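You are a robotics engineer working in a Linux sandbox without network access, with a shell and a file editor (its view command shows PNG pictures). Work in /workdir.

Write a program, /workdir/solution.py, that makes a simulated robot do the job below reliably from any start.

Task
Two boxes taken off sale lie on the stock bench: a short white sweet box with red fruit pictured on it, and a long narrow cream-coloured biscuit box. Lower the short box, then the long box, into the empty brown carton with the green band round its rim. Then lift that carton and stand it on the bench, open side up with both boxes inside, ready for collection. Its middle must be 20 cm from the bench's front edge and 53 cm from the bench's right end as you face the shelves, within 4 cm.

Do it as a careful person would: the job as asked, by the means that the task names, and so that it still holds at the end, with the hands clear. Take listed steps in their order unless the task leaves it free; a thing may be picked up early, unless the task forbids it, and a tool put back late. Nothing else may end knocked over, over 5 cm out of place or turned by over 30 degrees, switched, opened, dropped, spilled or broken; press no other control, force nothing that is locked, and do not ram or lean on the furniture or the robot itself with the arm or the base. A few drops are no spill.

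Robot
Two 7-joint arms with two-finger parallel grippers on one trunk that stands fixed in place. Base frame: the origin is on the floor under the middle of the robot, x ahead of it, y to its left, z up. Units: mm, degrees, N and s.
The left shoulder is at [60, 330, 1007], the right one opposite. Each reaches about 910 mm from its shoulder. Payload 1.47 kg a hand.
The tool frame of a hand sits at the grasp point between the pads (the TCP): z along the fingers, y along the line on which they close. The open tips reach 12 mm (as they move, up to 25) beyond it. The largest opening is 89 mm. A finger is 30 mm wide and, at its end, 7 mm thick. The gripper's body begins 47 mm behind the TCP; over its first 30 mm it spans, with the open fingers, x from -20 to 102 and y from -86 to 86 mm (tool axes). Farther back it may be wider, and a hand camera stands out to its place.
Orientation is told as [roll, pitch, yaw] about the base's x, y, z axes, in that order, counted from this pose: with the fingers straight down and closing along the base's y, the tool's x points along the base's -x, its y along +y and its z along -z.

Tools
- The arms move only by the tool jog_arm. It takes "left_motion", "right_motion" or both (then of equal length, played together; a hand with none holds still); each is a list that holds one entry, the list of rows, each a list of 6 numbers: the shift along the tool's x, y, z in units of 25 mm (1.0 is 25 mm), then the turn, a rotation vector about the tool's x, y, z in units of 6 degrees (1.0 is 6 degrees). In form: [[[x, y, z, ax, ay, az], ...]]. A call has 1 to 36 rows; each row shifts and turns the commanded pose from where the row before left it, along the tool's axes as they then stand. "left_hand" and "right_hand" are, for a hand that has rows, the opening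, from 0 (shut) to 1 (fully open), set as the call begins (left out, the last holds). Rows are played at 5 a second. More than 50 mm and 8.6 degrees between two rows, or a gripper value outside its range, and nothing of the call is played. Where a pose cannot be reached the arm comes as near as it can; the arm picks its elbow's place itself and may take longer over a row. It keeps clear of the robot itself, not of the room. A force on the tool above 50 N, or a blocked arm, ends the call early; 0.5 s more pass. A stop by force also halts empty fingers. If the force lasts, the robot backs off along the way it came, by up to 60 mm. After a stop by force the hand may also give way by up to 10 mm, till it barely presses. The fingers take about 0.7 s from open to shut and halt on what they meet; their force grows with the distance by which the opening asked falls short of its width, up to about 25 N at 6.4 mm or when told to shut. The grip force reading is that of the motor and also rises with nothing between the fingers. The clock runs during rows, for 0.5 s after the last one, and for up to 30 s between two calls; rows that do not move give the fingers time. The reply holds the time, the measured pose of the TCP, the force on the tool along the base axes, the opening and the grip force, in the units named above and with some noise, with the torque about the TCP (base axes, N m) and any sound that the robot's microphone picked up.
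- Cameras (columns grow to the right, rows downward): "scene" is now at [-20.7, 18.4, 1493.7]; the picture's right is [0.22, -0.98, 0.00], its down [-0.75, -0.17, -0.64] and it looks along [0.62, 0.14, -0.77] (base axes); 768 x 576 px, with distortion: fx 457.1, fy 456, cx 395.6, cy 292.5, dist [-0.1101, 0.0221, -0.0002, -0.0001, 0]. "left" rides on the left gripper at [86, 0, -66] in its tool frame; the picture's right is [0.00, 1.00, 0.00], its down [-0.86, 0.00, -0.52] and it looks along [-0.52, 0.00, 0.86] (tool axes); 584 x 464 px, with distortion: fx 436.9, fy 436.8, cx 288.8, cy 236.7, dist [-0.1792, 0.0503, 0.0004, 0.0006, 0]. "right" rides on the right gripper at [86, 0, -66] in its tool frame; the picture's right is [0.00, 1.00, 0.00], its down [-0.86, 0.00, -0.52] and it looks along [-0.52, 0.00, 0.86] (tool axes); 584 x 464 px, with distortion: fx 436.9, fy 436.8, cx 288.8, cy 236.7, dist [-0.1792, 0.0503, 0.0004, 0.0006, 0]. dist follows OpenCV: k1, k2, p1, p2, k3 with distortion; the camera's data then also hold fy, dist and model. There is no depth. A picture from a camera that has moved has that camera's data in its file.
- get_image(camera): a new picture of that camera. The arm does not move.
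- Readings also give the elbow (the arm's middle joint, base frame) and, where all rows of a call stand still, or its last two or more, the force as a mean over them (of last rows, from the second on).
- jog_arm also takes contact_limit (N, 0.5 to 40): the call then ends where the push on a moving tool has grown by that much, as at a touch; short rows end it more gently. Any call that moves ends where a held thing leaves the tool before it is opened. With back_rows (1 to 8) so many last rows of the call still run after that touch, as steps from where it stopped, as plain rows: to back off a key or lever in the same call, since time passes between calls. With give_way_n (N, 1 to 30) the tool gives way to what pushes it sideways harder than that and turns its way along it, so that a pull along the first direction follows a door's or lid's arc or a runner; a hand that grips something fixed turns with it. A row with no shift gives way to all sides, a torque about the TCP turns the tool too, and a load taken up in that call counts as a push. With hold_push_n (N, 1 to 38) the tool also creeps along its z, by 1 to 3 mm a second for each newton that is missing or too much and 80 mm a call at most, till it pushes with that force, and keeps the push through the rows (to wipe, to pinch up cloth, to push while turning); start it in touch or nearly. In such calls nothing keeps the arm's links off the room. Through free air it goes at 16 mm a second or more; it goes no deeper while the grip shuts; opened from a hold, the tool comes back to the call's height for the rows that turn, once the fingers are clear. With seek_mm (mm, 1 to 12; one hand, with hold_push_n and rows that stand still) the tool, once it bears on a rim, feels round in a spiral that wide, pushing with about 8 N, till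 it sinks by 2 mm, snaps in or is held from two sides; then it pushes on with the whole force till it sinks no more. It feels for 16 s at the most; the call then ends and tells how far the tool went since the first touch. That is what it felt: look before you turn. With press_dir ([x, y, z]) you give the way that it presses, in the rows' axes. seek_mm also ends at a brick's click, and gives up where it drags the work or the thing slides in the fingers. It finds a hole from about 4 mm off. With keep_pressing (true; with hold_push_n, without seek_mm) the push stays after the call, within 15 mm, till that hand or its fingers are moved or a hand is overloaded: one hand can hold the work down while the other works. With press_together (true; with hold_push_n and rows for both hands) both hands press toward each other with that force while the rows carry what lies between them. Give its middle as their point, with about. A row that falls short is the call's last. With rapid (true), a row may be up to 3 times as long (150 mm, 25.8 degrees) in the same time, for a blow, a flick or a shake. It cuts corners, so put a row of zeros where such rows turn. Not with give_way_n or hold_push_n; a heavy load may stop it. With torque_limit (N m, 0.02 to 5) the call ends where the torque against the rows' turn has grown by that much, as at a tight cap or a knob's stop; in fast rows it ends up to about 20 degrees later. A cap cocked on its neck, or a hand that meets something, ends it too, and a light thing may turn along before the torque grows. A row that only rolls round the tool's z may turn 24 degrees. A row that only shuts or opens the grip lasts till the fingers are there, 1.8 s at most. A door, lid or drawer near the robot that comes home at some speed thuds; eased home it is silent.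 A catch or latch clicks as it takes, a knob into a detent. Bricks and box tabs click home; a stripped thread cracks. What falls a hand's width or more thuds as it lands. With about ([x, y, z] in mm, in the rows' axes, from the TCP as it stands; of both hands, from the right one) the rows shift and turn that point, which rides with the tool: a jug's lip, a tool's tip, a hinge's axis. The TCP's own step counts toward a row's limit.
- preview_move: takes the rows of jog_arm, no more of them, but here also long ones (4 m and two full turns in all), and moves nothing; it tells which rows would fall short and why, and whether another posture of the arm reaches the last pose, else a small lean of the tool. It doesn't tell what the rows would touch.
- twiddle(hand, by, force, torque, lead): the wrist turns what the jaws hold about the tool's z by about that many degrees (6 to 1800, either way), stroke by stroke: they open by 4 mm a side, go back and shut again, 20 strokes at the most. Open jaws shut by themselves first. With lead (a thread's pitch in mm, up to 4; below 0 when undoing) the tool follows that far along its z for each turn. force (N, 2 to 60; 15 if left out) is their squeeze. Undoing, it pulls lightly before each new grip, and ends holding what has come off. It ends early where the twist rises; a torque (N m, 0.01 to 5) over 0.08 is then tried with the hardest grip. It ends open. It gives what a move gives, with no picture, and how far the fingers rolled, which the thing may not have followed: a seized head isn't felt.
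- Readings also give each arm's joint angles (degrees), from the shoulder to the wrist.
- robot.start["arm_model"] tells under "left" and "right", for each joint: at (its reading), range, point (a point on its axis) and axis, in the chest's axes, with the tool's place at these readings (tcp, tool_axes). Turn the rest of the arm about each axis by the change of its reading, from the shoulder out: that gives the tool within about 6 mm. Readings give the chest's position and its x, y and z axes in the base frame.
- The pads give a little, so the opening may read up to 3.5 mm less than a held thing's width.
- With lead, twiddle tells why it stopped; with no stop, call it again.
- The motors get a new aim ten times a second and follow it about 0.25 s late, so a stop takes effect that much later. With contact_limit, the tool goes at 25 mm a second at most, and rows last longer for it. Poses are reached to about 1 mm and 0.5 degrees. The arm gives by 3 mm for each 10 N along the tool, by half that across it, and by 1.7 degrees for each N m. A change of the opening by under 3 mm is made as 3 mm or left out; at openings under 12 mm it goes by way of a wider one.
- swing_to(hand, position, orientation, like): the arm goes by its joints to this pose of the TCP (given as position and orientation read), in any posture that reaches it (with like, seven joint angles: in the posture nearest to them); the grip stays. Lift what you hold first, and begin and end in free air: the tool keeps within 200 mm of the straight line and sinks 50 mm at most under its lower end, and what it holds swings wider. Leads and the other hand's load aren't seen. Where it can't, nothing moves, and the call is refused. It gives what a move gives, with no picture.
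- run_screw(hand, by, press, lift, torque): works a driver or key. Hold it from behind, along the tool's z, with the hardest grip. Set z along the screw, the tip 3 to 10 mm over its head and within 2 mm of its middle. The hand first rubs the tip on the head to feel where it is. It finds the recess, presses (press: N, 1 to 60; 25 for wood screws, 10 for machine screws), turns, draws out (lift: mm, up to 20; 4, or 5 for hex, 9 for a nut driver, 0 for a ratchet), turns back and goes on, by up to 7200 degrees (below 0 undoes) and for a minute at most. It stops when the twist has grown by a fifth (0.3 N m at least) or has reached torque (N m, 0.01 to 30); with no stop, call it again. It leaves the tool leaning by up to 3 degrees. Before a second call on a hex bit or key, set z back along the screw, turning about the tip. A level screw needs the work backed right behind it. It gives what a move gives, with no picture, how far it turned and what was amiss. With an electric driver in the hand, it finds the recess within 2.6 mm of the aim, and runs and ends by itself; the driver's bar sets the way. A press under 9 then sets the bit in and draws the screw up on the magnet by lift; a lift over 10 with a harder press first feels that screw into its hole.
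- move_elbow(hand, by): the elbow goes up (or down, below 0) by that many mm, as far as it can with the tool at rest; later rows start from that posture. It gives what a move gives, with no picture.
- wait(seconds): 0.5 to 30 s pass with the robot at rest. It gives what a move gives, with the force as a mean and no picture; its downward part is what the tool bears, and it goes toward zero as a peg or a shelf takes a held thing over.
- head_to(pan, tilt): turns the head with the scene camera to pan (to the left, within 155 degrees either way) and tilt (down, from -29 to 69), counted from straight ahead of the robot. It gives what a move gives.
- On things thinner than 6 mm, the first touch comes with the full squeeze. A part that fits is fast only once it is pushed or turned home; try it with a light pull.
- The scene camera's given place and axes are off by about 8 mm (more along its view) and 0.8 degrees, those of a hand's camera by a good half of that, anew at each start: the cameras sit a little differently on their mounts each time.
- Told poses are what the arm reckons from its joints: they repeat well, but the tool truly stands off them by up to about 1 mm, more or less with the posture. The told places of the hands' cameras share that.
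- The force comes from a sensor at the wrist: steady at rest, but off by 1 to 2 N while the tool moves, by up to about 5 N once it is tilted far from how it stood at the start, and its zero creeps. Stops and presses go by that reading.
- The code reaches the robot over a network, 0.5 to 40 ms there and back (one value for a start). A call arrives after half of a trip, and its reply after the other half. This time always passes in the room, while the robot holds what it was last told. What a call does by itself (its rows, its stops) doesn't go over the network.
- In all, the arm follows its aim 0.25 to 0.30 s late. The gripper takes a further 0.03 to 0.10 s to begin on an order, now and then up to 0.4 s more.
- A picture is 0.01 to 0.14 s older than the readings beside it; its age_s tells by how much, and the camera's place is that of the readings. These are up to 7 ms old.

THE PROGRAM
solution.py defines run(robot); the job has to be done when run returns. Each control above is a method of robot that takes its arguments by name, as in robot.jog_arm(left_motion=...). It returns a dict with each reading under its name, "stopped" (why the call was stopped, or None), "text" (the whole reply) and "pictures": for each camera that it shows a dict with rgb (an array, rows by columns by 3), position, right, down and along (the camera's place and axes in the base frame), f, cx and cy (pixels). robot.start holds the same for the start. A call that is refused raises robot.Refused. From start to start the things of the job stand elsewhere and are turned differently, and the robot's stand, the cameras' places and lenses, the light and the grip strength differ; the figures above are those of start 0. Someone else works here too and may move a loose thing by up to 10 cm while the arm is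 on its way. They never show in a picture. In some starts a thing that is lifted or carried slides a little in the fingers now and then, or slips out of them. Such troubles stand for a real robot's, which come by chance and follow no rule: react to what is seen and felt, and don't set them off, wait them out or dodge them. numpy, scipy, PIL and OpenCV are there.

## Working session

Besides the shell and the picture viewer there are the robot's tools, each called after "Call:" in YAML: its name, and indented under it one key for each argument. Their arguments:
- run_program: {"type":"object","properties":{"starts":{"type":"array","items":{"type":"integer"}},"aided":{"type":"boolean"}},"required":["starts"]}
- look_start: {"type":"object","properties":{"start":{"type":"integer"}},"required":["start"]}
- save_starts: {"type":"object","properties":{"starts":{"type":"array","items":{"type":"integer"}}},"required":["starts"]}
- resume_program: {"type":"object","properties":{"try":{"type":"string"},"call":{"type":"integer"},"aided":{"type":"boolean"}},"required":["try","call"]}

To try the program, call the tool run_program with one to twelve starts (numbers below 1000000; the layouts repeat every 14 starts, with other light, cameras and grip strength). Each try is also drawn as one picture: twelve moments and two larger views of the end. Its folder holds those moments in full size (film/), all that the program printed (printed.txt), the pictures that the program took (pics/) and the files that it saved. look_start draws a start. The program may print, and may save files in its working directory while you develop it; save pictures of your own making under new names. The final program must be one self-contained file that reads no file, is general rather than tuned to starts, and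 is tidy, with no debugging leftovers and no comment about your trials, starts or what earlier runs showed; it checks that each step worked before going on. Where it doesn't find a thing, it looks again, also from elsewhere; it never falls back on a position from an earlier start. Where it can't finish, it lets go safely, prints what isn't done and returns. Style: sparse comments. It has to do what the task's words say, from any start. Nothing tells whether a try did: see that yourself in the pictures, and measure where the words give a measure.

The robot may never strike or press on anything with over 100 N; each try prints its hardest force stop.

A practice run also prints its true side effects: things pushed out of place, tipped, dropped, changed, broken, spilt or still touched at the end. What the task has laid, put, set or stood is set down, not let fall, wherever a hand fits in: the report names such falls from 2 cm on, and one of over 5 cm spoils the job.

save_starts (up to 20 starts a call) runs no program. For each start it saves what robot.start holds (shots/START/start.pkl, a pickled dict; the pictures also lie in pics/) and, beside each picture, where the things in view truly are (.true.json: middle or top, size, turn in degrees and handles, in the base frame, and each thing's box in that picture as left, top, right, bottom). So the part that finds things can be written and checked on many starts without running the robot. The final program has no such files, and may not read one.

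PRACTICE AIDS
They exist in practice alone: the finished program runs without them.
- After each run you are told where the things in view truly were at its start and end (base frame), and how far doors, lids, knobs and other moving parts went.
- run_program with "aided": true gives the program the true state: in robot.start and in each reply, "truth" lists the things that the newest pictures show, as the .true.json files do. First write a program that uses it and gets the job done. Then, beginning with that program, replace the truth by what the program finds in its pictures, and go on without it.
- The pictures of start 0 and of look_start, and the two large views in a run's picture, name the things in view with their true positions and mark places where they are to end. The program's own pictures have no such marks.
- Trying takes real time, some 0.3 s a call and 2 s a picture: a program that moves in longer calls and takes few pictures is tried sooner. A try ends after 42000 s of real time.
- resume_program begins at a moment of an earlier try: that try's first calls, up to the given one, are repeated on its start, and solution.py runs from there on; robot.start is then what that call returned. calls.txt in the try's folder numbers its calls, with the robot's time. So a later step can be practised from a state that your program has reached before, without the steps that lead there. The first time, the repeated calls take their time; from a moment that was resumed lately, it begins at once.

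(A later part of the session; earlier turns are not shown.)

```bash
cd /workdir && cat src/b_see.py
```

```text
# ---------------------------------------------------------------- pictures

class View:
    """A picture with its camera. mount is the camera's error (degrees, mm), shared by all its pictures."""

    def __init__(self, camera, picture, mount, hands):
        self.camera, self.mount, self.hands, self.mask = camera, mount, hands, None
        self.rgb = np.ascontiguousarray(picture["rgb"], np.uint8)
        self.told_R = Rotation.from_matrix(np.array([picture[k] for k in ("right", "down", "along")]).T).as_matrix()
        self.told_p = np.array(picture["position"], float)
        self.focal = np.array([picture["f"], picture.get("fy", picture["f"])], float)
        self.centre = np.array([picture["cx"], picture["cy"]], float)
        self.dist = np.array(picture.get("dist", np.zeros(5)), float)
        self.log = np.log(cv2.GaussianBlur(self.rgb.astype(np.float32), (0, 0), 0.8) + 12)
        self.soft = cv2.GaussianBlur(self.log, (0, 0), 1.8)
        self.tool = hands.get(camera, ())[:2]

    def pose(self, mount=None):
        mount = self.mount if mount is None else mount
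        return self.told_p + self.told_R @ mount[3:], self.told_R @ turn(mount[:3])

    def project(self, points):
        p, R = self.pose()
        local = (points - p) @ R
        depth = np.maximum(local[..., 2], 1e-3)
        x, y = local[..., 0] / depth, local[..., 1] / depth
        r2 = np.minimum(x * x + y * y, 3.0)
        k1, k2, p1, p2, k3 = self.dist
        gain = np.maximum(1 + r2 * (k1 + r2 * (k2 + r2 * k3)), 0.6)
        xy = np.stack([x * gain + 2 * p1 * x * y + p2 * (r2 + 2 * x * x),
                       y * gain + 2 * p2 * x * y + p1 * (r2 + 2 * y * y)], -1)
        return np.clip(xy, -5, 5) * self.focal + self.centre

    def local_rays(self, pixels):
        xy = ((pixels - self.centre) / self.focal).reshape(-1, 1, 2).astype(float)
        xy = cv2.undistortPointsIter(xy, np.eye(3), self.dist, None, None, (cv2.TERM_CRITERIA_COUNT, 15, 0))[:, 0]
        return unit(np.c_[xy, np.ones(len(xy))]).reshape(pixels.shape[:-1] + (3,))

    def sample(self, pixels, image=None):
        image = self.log if image is None else image
        flat = pixels.reshape(-1, 2).astype(np.float32)
        sheet = np.resize(flat, (len(flat) // 1024 + 1, 1024, 2))
        values = cv2.remap(image, sheet, None, cv2.INTER_LINEAR, borderMode=cv2.BORDER_REPLICATE)
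        return values.reshape((-1,) + image.shape[2:])[:len(flat)].reshape(pixels.shape[:-1] + image.shape[2:])

    def free_of_robot(self):
        if self.mask is None:
            self.mask = np.zeros(self.rgb.shape[:2], np.uint8)
            self.mask[3:-3, 3:-3] = 255
            eye, R = self.pose()
            rim = np.array([(np.cos(a), np.sin(a), 0) for a in np.arange(12) * np.pi / 6]) @ R.T
            for hand, state in self.hands.items():
                for centre, radius in zip(*robot_balls(hand, *state)):
                    if (centre - eye) @ R[:, 2] > radius + 25 and not (hand == self.camera and radius > 16):
                        outline = self.project(centre + (radius + (3 if hand == self.camera else 8)) * rim)
                        cv2.fillConvexPoly(self.mask, cv2.convexHull(outline.astype(np.int32)), 0)
        return self.mask

    def sees(self, points, others=()):
        """Pixels of these points, and which of them are in open view."""
        pixels = self.project(points)
        seen = self.sample(pixels, self.free_of_robot()) > 250
        for other in others:
            seen &= ~other.hides(self.pose()[0], points)
        return pixels, seen


def ray_gap(p0, d0, p1, d1):
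    """Angular miss (mrad) of pairs of rays, and how far away they pass each other."""
    cross = np.cross(d0, d1)
    size2 = np.maximum(dot(cross, cross), 1e-9)
    t0 = dot(np.cross(p1 - p0, d1), cross) / size2
    t1 = dot(np.cross(p1 - p0, d0), cross) / size2
    miss = 1000 * dot(p1 - p0, cross) / np.sqrt(size2) / np.maximum(np.hypot(t0, t1), 100)
    return miss, np.minimum(t0, t1)


def calibrate(views, mounts):
    """Estimates the cameras' mounting errors from features that are seen in several pictures."""
    sift = cv2.SIFT_create(1500, contrastThreshold=0.015)
    found = []
    for view in views:
        grey = cv2.createCLAHE(2.0, (4, 4)).apply(cv2.cvtColor(view.rgb, cv2.COLOR_RGB2GRAY))
        keys, codes = sift.detectAndCompute(grey, None)
        if len(keys) >= 10:
            rays = view.local_rays(np.array([k.pt for k in keys]) - 0.25)
            found.append((view, rays, np.sqrt(codes / codes.sum(1, keepdims=True)), np.array([k.size for k in keys])))
    pairs = []
    for (v0, rays0, codes0, sizes), (v1, rays1, codes1, _) in combinations(found, 2):
        (p0, R0), (p1, R1) = v0.pose(), v1.pose()
        if norm(p1 - p0) < 60:
            continue
        likeness = codes0 @ codes1.T
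        best = likeness.argmax(1)
        second, first = np.sort(likeness, 1)[:, -2:].T
        a = np.flatnonzero((1 - first < 0.7 * (1 - second)) & (likeness.argmax(0)[best] == np.arange(len(best))))
        d0, d1 = rays0[a], rays1[best[a]]
        miss, depth = ray_gap(p0, d0 @ R0.T, p1, d1 @ R1.T)
        good = (np.abs(miss) < 35) & (depth > 200) & (depth < 1300) & (sizes[a] < 12)
        if good.sum() >= 4:
            pairs.append((v0, d0[good], v1, d1[good]))
    names = list(mounts)
    spread = np.concatenate([np.repeat([0.8, 8.0] if n == "scene" else [0.45, 4.5], 3) for n in names])

    def residuals(x, scale):
        mount = dict(zip(names, x.reshape(-1, 6)))
        out = [x / spread]
        for v0, d0, v1, d1 in pairs:
            (p0, R0), (p1, R1) = v0.pose(mount[v0.camera]), v1.pose(mount[v1.camera])
            miss = ray_gap(p0, d0 @ R0.T, p1, d1 @ R1.T)[0]
            out.append(miss / np.hypot(miss, scale) * min(1.0, np.sqrt(25 / len(miss))))
        return np.concatenate(out)

    x = np.concatenate([mounts[n] for n in names])
    for scale in (12.0, 5.0, 2.5):
        x = least_squares(residuals, x, args=(scale,), x_scale=spread, max_nfev=25).x
    for name, mount in zip(names, x.reshape(-1, 6)):
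        mounts[name][:] = mount
```

```bash
cd /workdir && cat src/c_find.py
```

```text
# ---------------------------------------------------------------- finding things

LIKELY, SURE = 0.55, 0.63


def outline_map(views, z, low, high, others, cell):
    """Direction of the edges that lie in the level plane z, as doubled angles averaged over the views."""
    xs, ys = np.arange(low[0], high[0], cell), np.arange(low[1], high[1], cell)
    points = np.stack(np.broadcast_arrays(xs[:, None], ys, z), -1)
    total, count = np.zeros(points.shape[:2], complex), np.zeros(points.shape[:2])
    for view in views:
        pixels, seen = view.sees(points, others)
        seen = cv2.erode(seen.astype(np.uint8), np.ones((3, 3))) > 0
        image = view.sample(pixels)
        gx, gy = cv2.Sobel(image, -1, 0, 1, scale=0.25), cv2.Sobel(image, -1, 1, 0, scale=0.25)
        doubled = ((gx + 1j * gy) ** 2).mean(-1)
        total += seen * doubled / (np.abs(doubled) + 0.05 ** 2)
        count += seen
    return xs, ys, total / np.maximum(count + 0.3, 1)


def rectangle_peaks(views, name, size, z, low, high, others, yaws, keep, cell=3.0):
    """The blocks on the bench whose outline at the height z is best borne out by the pictures."""
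    margin = norm(np.array(size[:2])) / 2 + 10
    xs, ys, field = outline_map(views, z, np.subtract(low, margin), np.add(high, margin), others, cell)
    n = int(margin / cell)
    offsets = np.stack(np.meshgrid(*[np.arange(-n, n + 1) * cell] * 2, indexing="ij"), -1)
    shape = [cv2.getOptimalDFTSize(k) for k in field.shape]
    spectrum = np.fft.fft2(field, shape)
    scores = []
    for yaw in yaws:
        over = np.abs(offsets @ about(Z, yaw)[:2, :2]) - np.array(size[:2]) / 2
        sides = np.maximum(1 - np.abs(over) / (1.3 * cell), 0) * (over[..., ::-1] < -cell)
        sides /= sides.sum((0, 1)) * 2
        kernel = (sides[..., 0] - sides[..., 1]) * np.exp(-2j * np.radians(yaw))
        scores.append(np.fft.ifft2(spectrum * np.fft.fft2(kernel, shape)).real[2 * n:len(xs), 2 * n:len(ys)])
    scores = np.array(scores)
    middles = np.stack(np.broadcast_arrays(xs[n:-n, None], ys[n:-n], BENCH_Z + size[2] / 2), -1)
    best, peaks = scores.max(0), []
    for thing in others if name != BENCH else ():
        best[thing.distance(middles) < 0.4 * size[1]] = -1
    for _ in range(keep):
        i, j = np.unravel_index(best.argmax(), best.shape)
        peaks.append(Block(name, size, middles[i, j], about(Z, yaws[scores[:, i, j].argmax()])))
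        best[max(i - 5, 0):i + 6, max(j - 5, 0):j + 6] = -1
    return peaks


def edge_pieces(size, length=28.0):
    """Short pieces of a cuboid's edges: their points, directions and the two faces that meet there."""
    points, ways, faces = [], [], []
    for k in range(3):
        i, j = (k + 1) % 3, (k + 2) % 3
        count = int(round(size[k] / length))
        along = np.linspace(-size[k] / 2 + 3, size[k] / 2 - 3, 6 * count).reshape(count, 6)
        for a, b in ((-1, -1), (-1, 1), (1, -1), (1, 1)):
            for piece in along:
                faces.append([a * np.eye(3)[i], b * np.eye(3)[j]])
                points.append(np.sum(faces[-1], 0) * size / 2 + np.outer(piece, np.eye(3)[k]))
                ways.append(np.eye(3)[k])
    return np.array(points), np.array(ways), np.array(faces)


def match_edges(view, block, others, reach):
    """For the pieces of the block's edges that the view shows: where the nearest strong edge lies in the picture."""
    local, ways, faces = edge_pieces(block.size)
    eye = view.pose()[0]
    middle = local.mean(1)
    facing = dot(faces, unit(block.local(eye) - middle)[:, None])
    pixels, seen = view.sees(block.world(local), others)
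    tangent = view.project(block.world(middle + ways)) - view.project(block.world(middle))
    use = seen.all(1) & (facing.max(1) > 0.02) & (norm(tangent) > 0.15) & ~((facing.max(1) < 0.12) & (faces[..., 2].sum(1) < 1))
    kind = np.abs(ways).argmax(1)
    if block.name == BENCH:  # only its front half, with the two ends told apart
        use &= (faces[..., 2].sum(1) > 0) & (middle[:, 0] < 0)
        kind = np.where(kind == 0, middle[:, 1] > 0, 2)
    if not use.any():
        return None
    pixels, middle, normal = pixels[use], middle[use], unit(tangent[use])[:, ::-1] * [1, -1]
    scale = view.focal[0] / norm(block.world(middle) - eye)
    steps = np.arange(-24, 25) / 24.0 * (np.maximum(reach * scale, 2.0)[:, None] * 1.6)
    probe = pixels[:, None] + steps[:, :, None, None] * normal[:, None, None]
    shift = np.maximum(0.7, 0.5 * scale)[:, None, None, None] * normal[:, None, None]
    strength = norm((view.sample(probe + shift) - view.sample(probe - shift)).mean(2)) / np.sqrt(3)
    peak = np.zeros(strength.shape, bool)
    peak[:, 1:-1] = (strength[:, 1:-1] >= strength[:, 2:]) & (strength[:, 1:-1] > strength[:, :-2])
    merit = peak * strength / (strength + 0.08) * np.exp(-2.0 * np.linspace(-1, 1, 49) ** 2)
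    pick = (np.arange(len(middle)), merit.argmax(1))
    weight = peak[pick] * strength[pick] ** 2 / (strength[pick] ** 2 + 0.025 ** 2)
    return middle, normal, dot(view.project(block.world(middle)), normal) + steps[pick], weight, scale, kind[use]


def fit_edges(views, block, others=(), free=(0, 1, 5), reaches=(8.0, 5.0, 3.0, 2.5)):
    """Moves the block till its edges lie on those in the pictures; tells the share of edge pieces that agree."""
    basis = np.eye(6)[list(free)]
    for reach in reaches:
        matches = [(view, m) for view in views for m in [match_edges(view, block, others, reach)] if m]
        if not matches:
            return block, 0.0, 0
        weight, scale, kind = (np.concatenate([m[k] for _, m in matches]) for k in (3, 4, 5))
        noise = np.hypot(0.6, 0.8 * scale)

        def misses(b):
            return np.concatenate([dot(v.project(b.world(m[0])), m[1]) - m[2] for v, m in matches]) / noise

        for _ in range(3):
            miss = misses(block)
            slope = np.stack([(misses(block.moved(0.1 * e)) - miss) / 0.1 for e in basis], 1)
            trust = weight / (1 + (miss / (0.4 * reach)) ** 2)
            normal_matrix = slope.T @ (slope * trust[:, None]) + 0.05 * np.eye(len(basis))
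            block = block.moved(-np.linalg.solve(normal_matrix, slope.T @ (miss * trust)) @ basis)
    agree = weight * np.exp(-0.5 * (misses(block) / (3.0 if block.name == BENCH else 2.0)) ** 2)
    share = min(agree[kind == k].sum() / ((kind == k).sum() + 0.5) for k in (0, 1))
    return block, float((share + agree.mean()) / 2), len(agree)


def colour_shares(views, block, others):
    """Shares of a box's visible faces that are red and that are dark, next to its own white."""
    half, sums = block.size / 2, np.zeros(3)
    for view in views:
        eye, colours = block.local(view.pose()[0]), []
        for k in range(3):
            if abs(eye[k]) - half[k] > 0.3 * norm(eye):
                axes = [[np.sign(eye[k]) * half[k]] if i == k else np.arange(5 - half[i], half[i] - 4, 3) for i in range(3)]
                pixels, seen = view.sees(block.world(np.stack(grid(*axes), 1)), others)
                colours.append(view.sample(pixels[seen]) if seen.any() else np.zeros((0, 3)))
        colours = np.concatenate(colours) if colours else []
        if len(colours) > 80:
            r, g, b = (colours - np.median(colours[colours[:, 2] >= np.percentile(colours[:, 2], 70)], 0)).T
            sums += [((r - g > 0.3) & (g - b < 0.6 * (r - g))).sum(), (np.maximum(r, g) < -0.7).sum(), len(colours)]
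    return sums[:2] / max(sums[2], 1)


def band_tints(views, block):
    """How much greener than the wall above it the band at a carton's foot is, at each place in view."""
    half, tints = block.size / 2, [0.0]
    for view in views:
        eye = block.local(view.pose()[0])
        for k in range(2):
            if abs(eye[k]) - half[k] > 0.2 * norm(eye):
                axes = [[np.sign(eye[k]) * half[k]] if i == k else np.linspace(-0.85, 0.85, 15) * half[i] for i in range(2)]
                pixels, seen = view.sees(block.world(np.stack(grid(*axes, [12 - half[2], 90.0]), 1)))
                band, wall = view.sample(pixels).reshape(-1, 2, 3)[seen.reshape(-1, 2).all(1)].transpose(1, 0, 2)
                tints += list((band - wall)[:, 1] - (band - wall)[:, 0])
    return np.array(tints)


def looks_like(name, views, block, others):
    if name == CARTON:
        return np.mean(band_tints(views, block) > 0.15) > 0.5
    if name == STOCK:
        return np.mean(band_tints(views, block) < -0.15) > 0.4
    if name == BENCH:
        return True
    red, dark = colour_shares(views, block, others)
    return dark < 0.25 and (red > 0.04 if name == SHORT else red < 0.03)


def search(name, sizes, views, low, high, others):
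    """The best match for a thing that stands on the bench with its middle between low and high, and its quality."""
    yaws, cell = (np.arange(-9, 9.1, 0.75), 5.0) if name == BENCH else (np.arange(0, 180, 3.0), 3.0)
    best = (None, 0.0)
    for size in sizes:
        z, keep = (BENCH_Z, 45) if name == STOCK else (BENCH_Z + size[2], 5)  # raised flaps hide the stock carton's rim
        for peak in rectangle_peaks(views, name, size, z, low, high, others, yaws, keep, cell):
            block, quality, count = fit_edges(views, peak, others)
            if quality > best[1] and count >= 8 and looks_like(name, views, block, others):
                best = block, quality
    return best


def pale_block(name, view, carton, inside, cell=3.0):
    """The bounds of a further pale thing in the brown carton, however it lies there."""
    us, vs = [np.arange(-half, half, cell) for half in carton.size[:2] / 2 - 18]
    z = FLOOR_Z + SIZE[name][2]
    points = carton.world(np.stack(np.broadcast_arrays(us[:, None], vs, z - carton.p[2]), -1))
    pixels, seen = view.sees(points, [carton])
    if seen.mean() < 0.5:
        return None
    colour = view.sample(pixels, cv2.GaussianBlur(view.log, (0, 0), 1.0))
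    paleness = colour[..., 2] - 0.85 * colour[..., 0]
    pale = (seen & (paleness > np.percentile(paleness[seen], 35) + 0.16)).astype(np.uint8)
    pale = cv2.morphologyEx(pale, cv2.MORPH_OPEN, np.ones((3, 3)))
    if pale.sum() * cell ** 2 < sum(np.prod(box.size[:2]) for box in inside) + 0.25 * np.prod(SIZE[name][:2]):
        return None
    _, labels = cv2.connectedComponents(cv2.dilate(pale, np.ones((3, 3))))
    new = (pale > 0) & np.all([box.distance(points) > 8 for box in inside], 0)
    new = new if new.any() else pale > 0
    patch = points[new & (labels == np.bincount(labels[new]).argmax())]
    (x, y), (length, width), angle = cv2.minAreaRect(patch[:, :2].astype(np.float32))
    return Block(name, (length + cell, width + cell, z - FLOOR_Z), (x, y, (z + FLOOR_Z) / 2), about(Z, angle))


def top_print(view, box, cell, beyond=0):
    """The print on a box's top face, laid flat and freed of shading, and the part of it that the view shows."""
    us, vs = [np.arange(-half, half + 1) * cell for half in (box.size[:2] / 2 - [3, 7]) // cell + [beyond, 0]]
    pixels, seen = view.sees(box.world(np.stack(np.broadcast_arrays(us[:, None], vs, box.size[2] / 2), -1)))
    image, seen = view.sample(pixels, view.soft), np.repeat(seen[..., None], 3, -1).astype(np.float32)
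    image = (image - 0.6 * image.mean(-1, keepdims=True)) * seen
    fine, coarse = [cv2.GaussianBlur(image, (0, 0), s) / (cv2.GaussianBlur(seen, (0, 0), s) + 1e-3) for s in (0.9, 3.0)]
    return np.tanh((fine - coarse) / 0.06) * seen, seen


def match_print(view, box, pattern, cell, reach):
    """The likeness of the print in the view to a known one, for each lengthwise shift of the box by so many cells."""
    known, shown = pattern
    image, seen = [np.pad(a, ((0, 0), (3, 3), (0, 0))) for a in top_print(view, box, cell, reach)]
    both, here, there = [cv2.matchTemplate(a, b, cv2.TM_CCORR) for a, b in ((image, known), (image ** 2, shown), (seen, known ** 2))]
    floor = 0.1 * min((image ** 2).sum(), (known ** 2).sum()) + 10
    return np.arange(-reach, reach + 1) * cell, (both / np.sqrt((here + floor) * (there + floor))).max(1)


def same_print(before, after, box):
    """Whether two views show the same print where the box is thought to lie."""
    return match_print(after, box, top_print(before, box, 1.0), 1.0, 8)[1].max() > 0.3


def fit_held(first, view, held):
    """Where a held box sits in the hand now: since the first view it may have slid and turned between the pads."""
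    patterns = {cell: top_print(first, held.fixed_to(*first.tool), cell) for cell in (1.5, 0.7)}

    def slipped(along, drop, angle, twist):
        turned = about(Y, angle) @ about(held.R[:, 2], twist)
        return Block(held.name, held.size, turned @ (held.p + along * held.R[:, 0] + drop * np.cross(held.R[:, 0], Y)), turned @ held.R)

    def scores(slip, cell, reach):
        shifts, likeness = match_print(view, slipped(*slip).fixed_to(*view.tool), patterns[cell], cell, reach)
        return shifts, likeness - 0.004 * np.abs(slip[0] + shifts) - 0.002 * np.abs(slip[1:]).sum()

    rough = []
    for drop, angle in zip(*grid(np.arange(-4, 25, 4.0), np.arange(-48, 49, 6.0))):
        shifts, score = scores((0.0, drop, angle, 0.0), 1.5, 24)
        rough.append((score.max(), shifts[score.argmax()], drop, angle, 0.0))
    starts = np.array([np.zeros(5)] + sorted(rough)[-3:])[:, 1:]
    fits = [minimize(lambda slip: -scores(slip, 0.7, 0)[1][0], start, method="Nelder-Mead",
                     options=dict(initial_simplex=start + 2.0 * np.eye(5, 4), xatol=0.3, fatol=0.003, maxfev=120)) for start in starts]
    best = min(fits, key=lambda fit: fit.fun + 0.04 * (fit is not fits[0]))
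    return slipped(*best.x), -best.fun


def clutter_points(views):
    """Points on whatever stands on the bench, by a plane sweep over three pictures taken side by side."""
    first = views[0]
    eye, R = first.pose()
    pixels = np.stack(np.meshgrid(*[np.arange(0, n, 2.0) for n in first.rgb.shape[1::-1]]), -1)
    rays = first.local_rays(pixels) @ R.T
    greys = [cv2.GaussianBlur(v.log.mean(2), (0, 0), 0.7) - cv2.GaussianBlur(v.log.mean(2), (0, 0), 3) for v in views]
    base = first.sample(pixels, greys[0])
    power = cv2.blur(base * base, (5, 5))
    heights = np.arange(BENCH_Z - 28, BENCH_Z + 330, 7.0)
    scores = []
    for z in heights:
        points = eye + rays * ((z - eye[2]) / np.minimum(rays[..., 2:], -0.2))
        score = 1.0
        for view, grey in zip(views[1:], greys[1:]):
            at, seen = view.sees(points)
            image = view.sample(at, grey)
            likeness = 2 * cv2.blur(base * image, (5, 5)) / (power + cv2.blur(image * image, (5, 5)) + 1e-5)
            score = np.minimum(score, likeness * seen)
        scores.append(score.astype(np.float32))
    scores = np.array(scores)
    z = heights[scores.argmax(0)]
    rival = np.where(np.abs(heights[:, None, None] - z) > 25, scores, -1).max(0)
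    points = eye + rays * ((z - eye[2])[..., None] / np.minimum(rays[..., 2:], -0.2))
    good = (scores.max(0) > np.maximum(0.8, rival + 0.15)) & (np.abs(base) > 0.02) & (z > BENCH_Z + 22) & (z < heights[-1])
    return points[good & (first.sample(pixels, first.free_of_robot()) > 250)]
```

```bash
cd /workdir && cat src/d_plan.py
```

```text
# ---------------------------------------------------------------- planning

PITCHES, SHIFTS = (0.0, -8.0, 8.0, 15.0, 22.0, 30.0, 38.0), (0.0, -10.0, 10.0, -20.0, 20.0)
ROLLS = (0.0, -7.0, 7.0, -14.0, 14.0, -21.0, 21.0, -28.0, 28.0)
GRIP_DEPTH, SQUEEZE, PICK_PLAY, RELEASE_PLAY = 13.0, 7.0, 22.0, 12.0
RIM_DEPTH, RIM_OPENING, LIFT = 27.0, 52.0, 65.0
REGRIP_RISK = 45.0


def risk(clearance):
    return 100.0 * np.exp(-np.clip(clearance, -25, 80) / 7.0)


def repeat_risk(tried, p, R):
    """Keeps a plan away from poses that have been used before, and so have failed."""
    return sum(30.0 / (1 + (norm(p - p0) / 12) ** 2) * (dot(R[..., 0], R0[:, 0]) > 0.995) for p0, R0 in tried)


def box_corners(size):
    return np.stack(grid(np.linspace(-0.5, 0.5, 7), (-0.5, 0.5), (-0.5, 0.5)), 1) * size


def held_pose(size, pitch, shift, depth=GRIP_DEPTH):
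    """Middle and axes, in the tool's frame, of a level box gripped shift mm beyond its middle."""
    R = np.swapaxes(tool_axes(0.0, pitch), -1, -2)
    return apply(R, np.stack(np.broadcast_arrays(-shift, 0.0, depth - size[2] / 2), -1)), R


def tool_poses(middles, yaws, held):
    """Tool poses that bring a held box to lie level at these places."""
    R = about(Z, yaws) @ np.swapaxes(held[1], -1, -2)
    return middles - apply(R, held[0]), R


def carried(p, R, load):
    """Points fixed in the tool's frame, in the base frame."""
    return p[..., None, :] + load @ np.swapaxes(R, -1, -2)


def aloft(hand, p, R, load, height=RIM_Z + 38.0):
    """The pose above p at which the fingers and their load clear the carton's rim."""
    p = np.array(p, float)
    p[..., 2] = height + 40
    for _ in range(3):
        lean = leaned(hand, p, R)
        p[..., 2] += height - carried(p, lean, load)[..., 2].min(-1)
    return p, leaned(hand, p, R)


def column(hand, p, R, load, shares):
    """Poses on the way straight up from p till the load is above the rim, leaning where the reach demands."""
    top = aloft(hand, p, R, load)[0]
    ps = p + np.multiply.outer(shares, top - p)
    return ps, leaned(hand, ps, R)


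def room_in(carton, points):
    """Distance of points to the carton's walls and the flaps that hang inside them, from within or from above."""
    local = carton.local(points)
    above = local[..., 2] - carton.size[2] / 2
    inward = (carton.size[:2] / 2 - WALL - np.abs(local[..., :2])).min(-1) - FLAP_LEAN * np.clip(-above / FLAP_LENGTH, 0, 1)
    return np.where((inward > 0) & (above > 0), np.hypot(inward, above), np.maximum(inward, above))


class Clutter:
    """Unknown things on the bench, each taken as solid down to the bench."""

    def __init__(self, points):
        self.points = points
        tops = np.where(points[:, 2] > BENCH_Z + 170, np.maximum(points[:, 2], BENCH_Z + 380), points[:, 2])
        solid = [np.c_[points[tops >= z, :2], np.full((tops >= z).sum(), z)] for z in np.arange(BENCH_Z + 10, BENCH_Z + 400, 10)]
        solid = np.unique(np.round(np.vstack(solid + [points, [(0, 0, 0)]]) / 5) * 5, axis=0)
        self.tree = cKDTree(solid)

    def distance(self, points):
        return np.minimum(self.tree.query(points, distance_upper_bound=100)[0], 100)


def bench_risk(hand, p, R, load, width, obstacles):
    """Risk of going down to these poses on the bench and up again with the load."""
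    ps, Rs = column(hand, p, R, load, np.array([0, 0.2, 0.45, 0.7, 1]))
    centres, radii = robot_balls(hand, ps, Rs, width)
    cost = risk(2.0 * (centres[0, ..., 2] - radii - BENCH_Z).min(-1) + 12)
    for obstacle in obstacles:
        cost = cost + risk((obstacle.distance(centres) - radii).min((0, -1)))
        cost = cost + risk(obstacle.distance(carried(ps[1:], Rs[1:], load)).min((0, -1)) + 10)
    clear_of_other_arm = SIDE[hand] * p[..., 1] > -200
    return np.where(reachable(hand, p, R) & reachable(hand, ps, Rs).all(0) & clear_of_other_arm, cost, np.inf)


def pick_options(hand, box, obstacles, tried):
    """For each pitch and shift of the grip: its least risk, the pose and opening that have it, and the box in the hand."""
    pitch, shift, flip, roll = grid(PITCHES, SHIFTS, (0.0, 180.0), ROLLS)
    depth = GRIP_DEPTH - 0.2 * np.abs(roll)
    opening = np.minimum(box.size[1] + PICK_PLAY + 0.35 * np.abs(roll), FULL_OPEN)
    along = apply(about(Z, box.yaw + flip), X)
    rolled = turn(along * roll[:, None])
    R = rolled @ tool_axes(box.yaw + flip, pitch)
    p = box.p + along * shift[:, None] + rolled[..., 2] * (box.size[2] / 2 - depth)[:, None]
    middle, axes = held_pose(box.size, pitch, shift, depth)
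    axes = axes @ about(X, np.clip(roll, -7, 7) - roll)  # the pads square a box up by a few degrees only
    cost = 0.8 * np.abs(roll) + 0.15 * np.abs(pitch) + 0.05 * shift ** 2 + repeat_risk(tried, p, R)
    for width in np.unique(opening):
        k = opening == width
        cost[k] += bench_risk(hand, p[k], R[k], carried(middle[k], axes[k], box_corners(box.size)), width, obstacles)
    best = cost.reshape(-1, 2 * len(ROLLS)).argmin(1) + np.arange(0, len(cost), 2 * len(ROLLS))
    return cost[best], [(p[k], R[k], opening[k], Block(box.name, box.size, middle[k], axes[k])) for k in best]


def spare_spot(hand, next_hand, held, around, obstacles, bench, tried):
    """The tool pose that lays a held box on a free part of the bench from which next_hand can easily pick it up."""
    x, y, yaws = grid(*[np.arange(-320, 321, 32.0)] * 2, np.arange(0, 360, 30.0))
    middles = np.c_[around[0] + x, around[1] + y, np.full(len(x), BENCH_Z + held.size[2] / 2)]
    corners = box_corners(held.size)
    outline = carried(middles, about(Z, yaws), corners)
    stages = ((next_hand, held_pose(held.size, 0.0, 0.0), 0.5), (hand, (held.p, held.R), 1.0))
    cost = 0.05 * np.hypot(x, y) + risk((bench.size[:2] / 2 - np.abs(bench.local(outline)[..., :2])).min((1, 2)) - 10)
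    cost += sum(risk(obstacle.distance(outline).min(-1) - 25) for obstacle in obstacles)
    cost += sum(500 * weight * ~reachable(arm, *tool_poses(middles, yaws, hold)) for arm, hold, weight in stages)
    near = np.argsort(cost)[:500]
    middles, yaws, cost = middles[near], yaws[near], cost[near]
    for arm, hold, weight in stages:
        p, R = tool_poses(middles, yaws, hold)
        cost += weight * np.minimum(bench_risk(arm, p, R, carried(*hold, corners), held.size[1] + PICK_PLAY, obstacles), 500)
    k = (cost + repeat_risk(tried, p, R)).argmin()
    return p[k], R[k]


def spots_in(carton, size, step, inside=()):
    """Middles and headings for a box that lies along the carton's walls, on its floor or on another box."""
    middles, yaws = [], []
    for k in range(4):
        half = (carton.size[:2] / 2 - WALL)[::1 if k % 2 == 0 else -1]
        rooms = min(half[0] - size[0] / 2 - 8, 26), half[1] - 76
        u, v = grid(*[np.arange(-(room // step), room // step + 1) * step for room in rooms])
        middles.append(carton.p * [1, 1, 0] + np.c_[u, v, np.full(len(u), FLOOR_Z + size[2] / 2)] @ about(Z, carton.yaw + 90 * k).T)
        yaws.append(np.full(len(u), carton.yaw + 90.0 * k))
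    middles = np.vstack(middles)
    for box in inside:
        middles[(np.abs(box.local(middles)[:, :2]) < box.size[:2] / 2 - 12).all(1), 2] += box.size[2]
    return middles, np.concatenate(yaws)


def lowering_risk(hand, size, held, middles, yaws, carton):
    """Risk of lowering a held box to these spots in the carton."""
    p, R = tool_poses(middles, yaws, held)
    load = carried(*held, box_corners(size))
    cost, k = np.full(len(p), np.inf), reachable(hand, p, R)
    if k.any():
        ps, Rs = column(hand, p[k], R[k], load, np.array([0, 0.25, 0.5, 0.7, 0.87, 1]))
        centres, radii = robot_balls(hand, ps, Rs, size[1] + RELEASE_PLAY)
        total = risk((room_in(carton, centres) - radii).min((0, -1)) + 3)
        total += risk(room_in(carton, carried(ps, Rs, load)).min((0, -1)) + 6)
        total += 0.15 * np.degrees(np.arccos(np.clip(dot(Rs[-1, ..., 2], R[k, :, 2]), -1, 1)))
        cost[k] = np.where(reachable(hand, ps, Rs).all(0), total, np.inf)
    return cost


def placement_table(hand, size, middles, yaws, carton):
    """Risk of lowering the box, for each pitch and shift of the grip and each spot."""
    return np.array([lowering_risk(hand, size, held_pose(size, pitch, shift), middles, yaws, carton) + 0.05 * shift ** 2
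                     for pitch, shift in zip(*grid(PITCHES, SHIFTS))])


def neighbour_risk(size, middles, yaws, neighbour):
    """Risk that a box set down at these spots, or the fingers beside it, meet a box that lies there already."""
    fingers = np.stack(grid((-40, 0, 40), np.array([-1, 1]) * (size[1] / 2 + RELEASE_PLAY / 2 + 12), [0.0]), 1)
    points = carried(middles, about(Z, yaws), np.vstack([fingers, box_corners(size) * [1, 1, 0]]))
    return np.minimum(risk(neighbour.distance(points).min(-1)), 400) + 1.5 * (middles[:, 2] - FLOOR_Z - size[2] / 2)


def later_risk(size, middles, yaws, carton, near_hand, later_size):
    """For a first box at each of these spots, the least risk that is left for the box still to come."""
    spots, headings = spots_in(carton, later_size, 12.0)
    best = np.min([placement_table(hand, later_size, spots, headings, carton).min(0) + REGRIP_RISK * (hand != near_hand)
                   for hand in SIDE], 0).clip(0, 200)
    return np.array([(best + neighbour_risk(later_size, spots, headings, Block("", size, middle, about(Z, yaw)))).min()
                     for middle, yaw in zip(middles, yaws)])


def rim_grips(carton, goal, clutter, tried):
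    """Poses of both hands on opposite walls and the carton's turn, such that the whole carry is within reach."""
    best = (np.inf, None, None)
    for quarter in range(4):
        yaw = wrap(carton.yaw + 90 * quarter)
        if abs(yaw) > 75:
            continue
        half = carton.size[:2][::1 if quarter % 2 == 0 else -1] / 2
        places = np.linspace(45 - half[0], half[0] - 45, 9)
        for spin in np.arange(-28.0, 29.0, 7.0):
            stages = [(carton.p + t * (goal - carton.p) * [1, 1, 0] + Z * up, yaw + t * spin)
                      for t, up in ((0, 0), (0, LIFT), (0.33, LIFT), (0.67, LIFT), (1, LIFT), (1, 0))]
            options = {}
            for hand, side in SIDE.items():
                place, pitch = grid(places, np.arange(0.0, 41.0, 5.0))
                height = carton.size[2] / 2 - RIM_DEPTH + 0.3 * pitch
                local = np.c_[place, np.full(len(place), side * (half[1] - WALL / 2)), height]
                poses = [(middle + local @ about(Z, angle).T, tool_axes(angle, pitch)) for middle, angle in stages]
                span = np.max([np.where(reachable(hand, p, R), posture(hand, p, R)[3], np.inf) for p, R in poses], 0)
                cost = 0.2 * pitch + 0.08 * np.abs(place) + 0.3 * np.maximum(span - MAX_SPAN + 20, 0)
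                cost = (cost + 0.2 * repeat_risk(tried, *poses[0])).reshape(len(places), -1)
                k = cost.argmin(1) + np.arange(len(places)) * cost.shape[1]
                options[hand] = cost.min(1), poses[0][0][k], poses[0][1][k]
            cost = options["left"][0][:, None] + options["right"][0] + 0.25 * np.abs(places[:, None] + places) + 0.15 * abs(spin)
            if len(clutter.points):
                cost += risk(min(Block("", carton.size, middle, about(Z, angle - 90 * quarter)).distance(clutter.points).min()
                                 for middle, angle in stages[2:])).clip(0, 40)
            i, j = np.unravel_index(cost.argmin(), cost.shape)
            if cost[i, j] < best[0]:
                best = cost[i, j], {hand: (options[hand][1][k], options[hand][2][k]) for hand, k in zip(SIDE, (i, j))}, spin
    return best
```

```bash
cd /workdir && sed -n 1,270p src/e_job.py
```

```text
# ---------------------------------------------------------------- the job

def other(hand):
    return "left" if hand == "right" else "right"


def watch_pose(hand):
    """Out of the other arm's way, with the camera on the middle of the bench."""
    return np.array([460.0, 370.0 * SIDE[hand], 1260.0]), tool_axes(105.0 * SIDE[hand], -12.0)


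def look_pose(hand, place, height=1400.0):
    """A pose with the hand's camera as nearly above a place on the bench as the arm allows."""
    out = np.r_[place[:2] - SHOULDER[hand][:2], 0]
    eye = SHOULDER[hand] * [1, 1, 0] + unit(out) * np.clip(norm(out) - 30, 470, 640) + Z * height
    ahead = (place[:2] - eye[:2]) @ unit(out)[:2]
    R = tool_axes(heading(out), 31.0 + np.degrees(np.arctan2(ahead, height - BENCH_Z)).clip(-10, 20))
    return eye - R @ [86.0, 0.0, -66.0], R


class Job:
    def __init__(self, robot):
        self.robot, self.reading = robot, robot.start
        self.mounts = {camera: np.zeros(6) for camera in ("left", "right", "scene")}
        self.calibrated = self.lifted = False
        self.things = {}      # what stands on the bench
        self.packed = {}      # boxes in the carton, in the carton's frame
        self.holding = {}     # hand: its box, in the tool's frame
        self.on_rim = {}      # hand: the height at which it took the carton's rim
        self.taken_from = {}  # box: where it was last picked up
        self.first_hold = self.next_hand = None
        self.regrips = {SHORT: 0, LONG: 0}
        self.tried = []
        self.clutter = Clutter(np.zeros((0, 3)))

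    # ---- readings and moves

    def pose(self, hand):
        turned = Rotation.from_euler("xyz", self.reading[hand + "_orientation"], degrees=True).as_matrix()
        return np.array(self.reading[hand + "_position"], float), turned @ FINGERS_DOWN

    def width(self, hand):
        return float(self.reading[hand + "_width"])

    def grip_force(self, hand):
        return float(self.reading[hand + "_gripper_force"])

    def view(self, camera, picture=None):
        picture = picture or self.robot.get_image(camera=camera)["pictures"][camera]
        return View(camera, picture, self.mounts[camera], {hand: (*self.pose(hand), self.width(hand)) for hand in SIDE})

    def views(self, *cameras):
        self.reading = self.robot.wait(seconds=0.5)
        return [self.view(camera) for camera in cameras]

    def play(self, rows, **options):
        """Plays the hands' rows together; tells why the arms were stopped, if they were."""
        count = max(map(len, rows.values()))
        for first in range(0, count, 36):
            motion = {hand + "_motion": [(r + [[0.0] * 6] * (count - len(r)))[first:first + 36]] for hand, r in rows.items()}
            self.reading = self.robot.jog_arm(**motion, **options)
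            stopped = self.reading["stopped"]
            if stopped and "left the tool" in stopped and (self.holding or self.on_rim):
                self.holding = {hand: box for hand, box in self.holding.items() if self.grip_force(hand) > 0.6}
                raise Mishap("the load slipped out of the fingers")
            if stopped:
                return stopped
        return None

    def follow(self, paths, **options):
        return self.play({hand: rows_for(self.pose(hand), *path) for hand, path in paths.items()}, **options)

    def travel(self, paths, **options):
        """Follows paths that are meant to be free."""
        if self.follow(paths, **options):
            raise Mishap("something was in the way")
        for hand, (p, R) in paths.items():
            now = self.pose(hand)
            if norm(now[0] - p[-1]) > 10 or norm(turn_of(now[1].T @ R[-1])) > 5:
                raise Mishap(f"the {hand} arm fell short")

    def move(self, targets, **options):
        count = max(len(line(hand, self.pose(hand), end)[0]) for hand, end in targets.items())
        paths = {hand: line(hand, self.pose(hand), end, count=count) for hand, end in targets.items()}
        self.travel({hand: (p, leaned(hand, p, R)) for hand, (p, R) in paths.items()}, **options)

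    def settle(self, hand):
        """Brings back an elbow that has drifted aside, before the shoulder winds up to its stop."""
        joints = self.reading[hand + "_joint angles"]
        if abs(joints[2]) > 20:
            outward = float(SIDE[hand] * heading(self.pose(hand)[0] - SHOULDER[hand]))
            pose = {key: self.reading[f"{hand}_{key}"] for key in ("position", "orientation")}
            with suppress(self.robot.Refused):
                self.reading = self.robot.swing_to(hand=hand, like=[-outward, 0, 0, joints[3], 0, *joints[5:]], **pose)

    def set_fingers(self, openings):
        self.play({hand: [[0.0] * 6] * 4 for hand in openings},
                  **{hand + "_hand": float(np.clip(w / FULL_OPEN, 0, 1)) for hand, w in openings.items()})

    def load(self, hand):
        """The lowest points of the hand or of what it holds, in the tool's frame."""
        box = self.holding.get(hand)
        return np.stack(grid((-15, 15), (-52, 52), [25.0]), 1) if box is None else box.world(box_corners(box.size))

    def rise(self, *hands):
        """Takes the hands straight up, till they and their loads are above the carton's rim."""
        paths = {hand: column(hand, *self.pose(hand), self.load(hand), np.linspace(0, 1, 13)[1:] ** 1.3) for hand in hands}
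        paths = {hand: path for hand, path in paths.items() if path[0][-1, 2] > self.pose(hand)[0][2] + 5}
        if paths:
            self.travel(paths)

    def cross(self, hand, p, R):
        """Goes to the place above p, keeping the hand and its load just above the carton's rim."""
        self.rise(hand)
        here = self.pose(hand)
        ps, Rs = line(hand, here, (np.r_[p[:2], here[0][2]], R), step=22.0, lag=1.5)
        self.travel({hand: aloft(hand, ps, Rs, self.load(hand))})

    def park(self, *hands):
        self.move({hand: watch_pose(hand) for hand in hands}, **{hand + "_hand": 1.0 for hand in hands})
        for hand in hands:
            self.settle(hand)

    def clear_hands(self):
        """Sets down whatever is held, and takes both hands up and away."""
        if self.on_rim:
            self.set_carton_down()
        for hand in list(self.holding):
            self.set_aside(hand)
        self.set_fingers({hand: max(self.width(hand), 66.0) for hand in SIDE})
        self.rise(*SIDE)
        self.park(*SIDE)

    # ---- looking

    def near_hand(self, place):
        return "left" if place[1] > np.clip(self.things[CARTON].p[1], -120, 120) else "right"

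    def inside(self):
        carton = self.things[CARTON]
        return [box.fixed_to(carton.p, carton.R) for box in self.packed.values()]

    def others(self, name):
        return [self.things[n] for n in (CARTON, STOCK, SHORT, LONG) if n != name and n in self.things]

    def obstacles(self, name):
        stock = self.things.get(STOCK)
        flaps = [Block("", (*stock.size[:2] + 44, FLAP_LENGTH), np.r_[stock.p[:2], RIM_Z + FLAP_LENGTH / 2], stock.R)] if stock else []
        return [self.clutter] + self.others(name) + flaps

    def find(self, name, views, around=None, within=150.0):
        """Looks for a thing on the whole bench or round a place; tells how sure it is, and notes where it stands."""
        low, high = ((550, -300), (950, 250)) if name == BENCH else ((280, -800), (1060, 720))
        if around is not None:
            low, high = around[:2] - within, around[:2] + within
        last, size = self.things.get(name), SIZE[name]
        sizes = [size, (size[0], size[2], size[1])] if name in self.taken_from else [size]
        others = [thing for thing in self.others(name) if thing.name == CARTON]
        block, quality = search(name, sizes, views, low, high, others)
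        needed = SURE if name in (SHORT, LONG) else LIKELY
        if last is not None:
            same, agreement, _ = fit_edges(views, last, others)
            if agreement > quality - 0.1 and norm(same.p - last.p) < 10:
                block, quality, needed = same, agreement, LIKELY
        self.note("find", name, block, quality, views)
        if quality < needed:
            return min(quality, LIKELY - 0.01)
        if last is not None and block.R[:, 0] @ last.R[:, 0] < 0:
            block = block.moved(np.array([0, 0, 0, 0, 0, 180.0]))
        self.things[name] = block
        return quality

    def refind(self, name, views):
        if self.find(name, views, self.things[name].p) < LIKELY:
            raise Mishap(f"the {name} is not where it was")

    def confirm(self, name, views, play):
        """Makes sure that a thing still stands where the plan has it."""
        last = self.things[name]
        quality = self.find(name, views, last.p)
        corners = box_corners(last.size)
        if quality < 0.4 or norm(self.things[name].world(corners) - last.world(corners)).max() > play:
            raise Mishap(f"the {name} has been moved")
        self.things[name] = last

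    def survey(self):
        """Looks over the bench from several sides, and finds all that is still to be dealt with."""
        first = [self.view(camera, picture) for camera, picture in self.robot.start["pictures"].items()]
        self.reading = self.robot.head_to(pan=-4, tilt=48)
        views = []
        for x, y, z, yaw, pitch in ((470, 230, 1250, -100, 8), (540, 320, 1280, 0, 33)):
            self.move({hand: (np.array([x, s * y, z], float), tool_axes(s * yaw, pitch)) for hand, s in SIDE.items()})
            views += self.views("left", "right")
        self.park(*SIDE)
        views += self.views("left", "right", "scene")
        if not self.calibrated:
            calibrate(first + views, self.mounts)
            self.calibrated = True
        for name in (CARTON, BENCH, SHORT, LONG):
            lost = name in self.taken_from and name not in self.things
            if name in self.packed or (lost and self.look_in(name)):
                continue
            if self.find(name, views) < LIKELY and not self.look_around(name, views):
                raise GiveUp(f"the {name} is nowhere to be seen")
        self.find(STOCK, views)

    def look_around(self, name, views):
        """Looks for a thing from above each part of the bench in turn."""
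        closer = []
        for hand in ("left", "right") if name == LONG else ("right", "left"):
            for x, y in ((560, 380), (850, 380), (800, 0)):
                place = np.array([x, y * SIDE[hand]], float)
                self.move({hand: look_pose(hand, place)})
                self.reading = self.robot.head_to(pan=float(heading(place)), tilt=45)
                closer += self.views(hand, "scene")
                found = (self.find(name, views + closer) if name == BENCH else self.find(name, closer[-2:], place, 300.0)) >= LIKELY
                if found:
                    break
            self.park(hand)
            self.reading = self.robot.head_to(pan=-4, tilt=48)
            if found:
                return True
        return False

    def look_in(self, name, hand=None, expected=None):
        """Looks into the carton from above, and notes the box as packed if it lies there."""
        hand = hand or ("left" if self.things[CARTON].p[1] > 0 else "right")
        self.move({hand: look_pose(hand, self.things[CARTON].p)})
        views = self.views(hand, "scene", other(hand))
        self.park(hand)
        self.refind(CARTON, views)
        carton = self.things[CARTON]
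        box = pale_block(name, views[0], carton, self.inside())
        if box is None and expected is not None and fit_edges(views[:1], expected, [carton] + self.inside())[1] > 0.7:
            box = expected
        self.note("inside", name, box, views)
        if box is not None:
            self.packed[name] = box.seen_from(carton.p, carton.R)
        return box is not None

    def inspect(self, name, hand):
        """Looks at a box and its surroundings from above."""
        p, R = look_pose(hand, self.things[name].p)
        views = []
        for offset in ((0, 0, 0), (-70, 0, 0), (-25, 70 * SIDE[hand], 0)):
            self.move({hand: (p + offset, R)})
            views += self.views(hand)
        wide = self.views("scene", other(hand))
        self.refind(CARTON, views[-1:] + wide)
        self.refind(name, views + wide)
        points = np.vstack([self.clutter.points, clutter_points(views)])
        for thing in self.others(BENCH):
            points = points[thing.distance(points) > 16]
        self.clutter = Clutter(points[cKDTree(points).query_ball_point(points, 14, return_length=True) >= 8])
        self.note("clutter", self.clutter.points, views)

    # ---- boxes

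    def company_risk(self, name, size, middles, yaws):
        """Risk at these spots from the box that lies in the carton already, or for the one still to come."""
        cost = sum(neighbour_risk(size, middles, yaws, box) for box in self.inside())
        if name == SHORT:
            later = self.things[LONG]
            cost += later_risk(size, middles, yaws, self.things[CARTON], self.near_hand(later.p), later.size)
        return cost

    def plan_pick(self, name):
        """The best hand and grip, and the risk of lowering from which on a new grip is the better way."""
        box, carton = self.things[name], self.things[CARTON]
```

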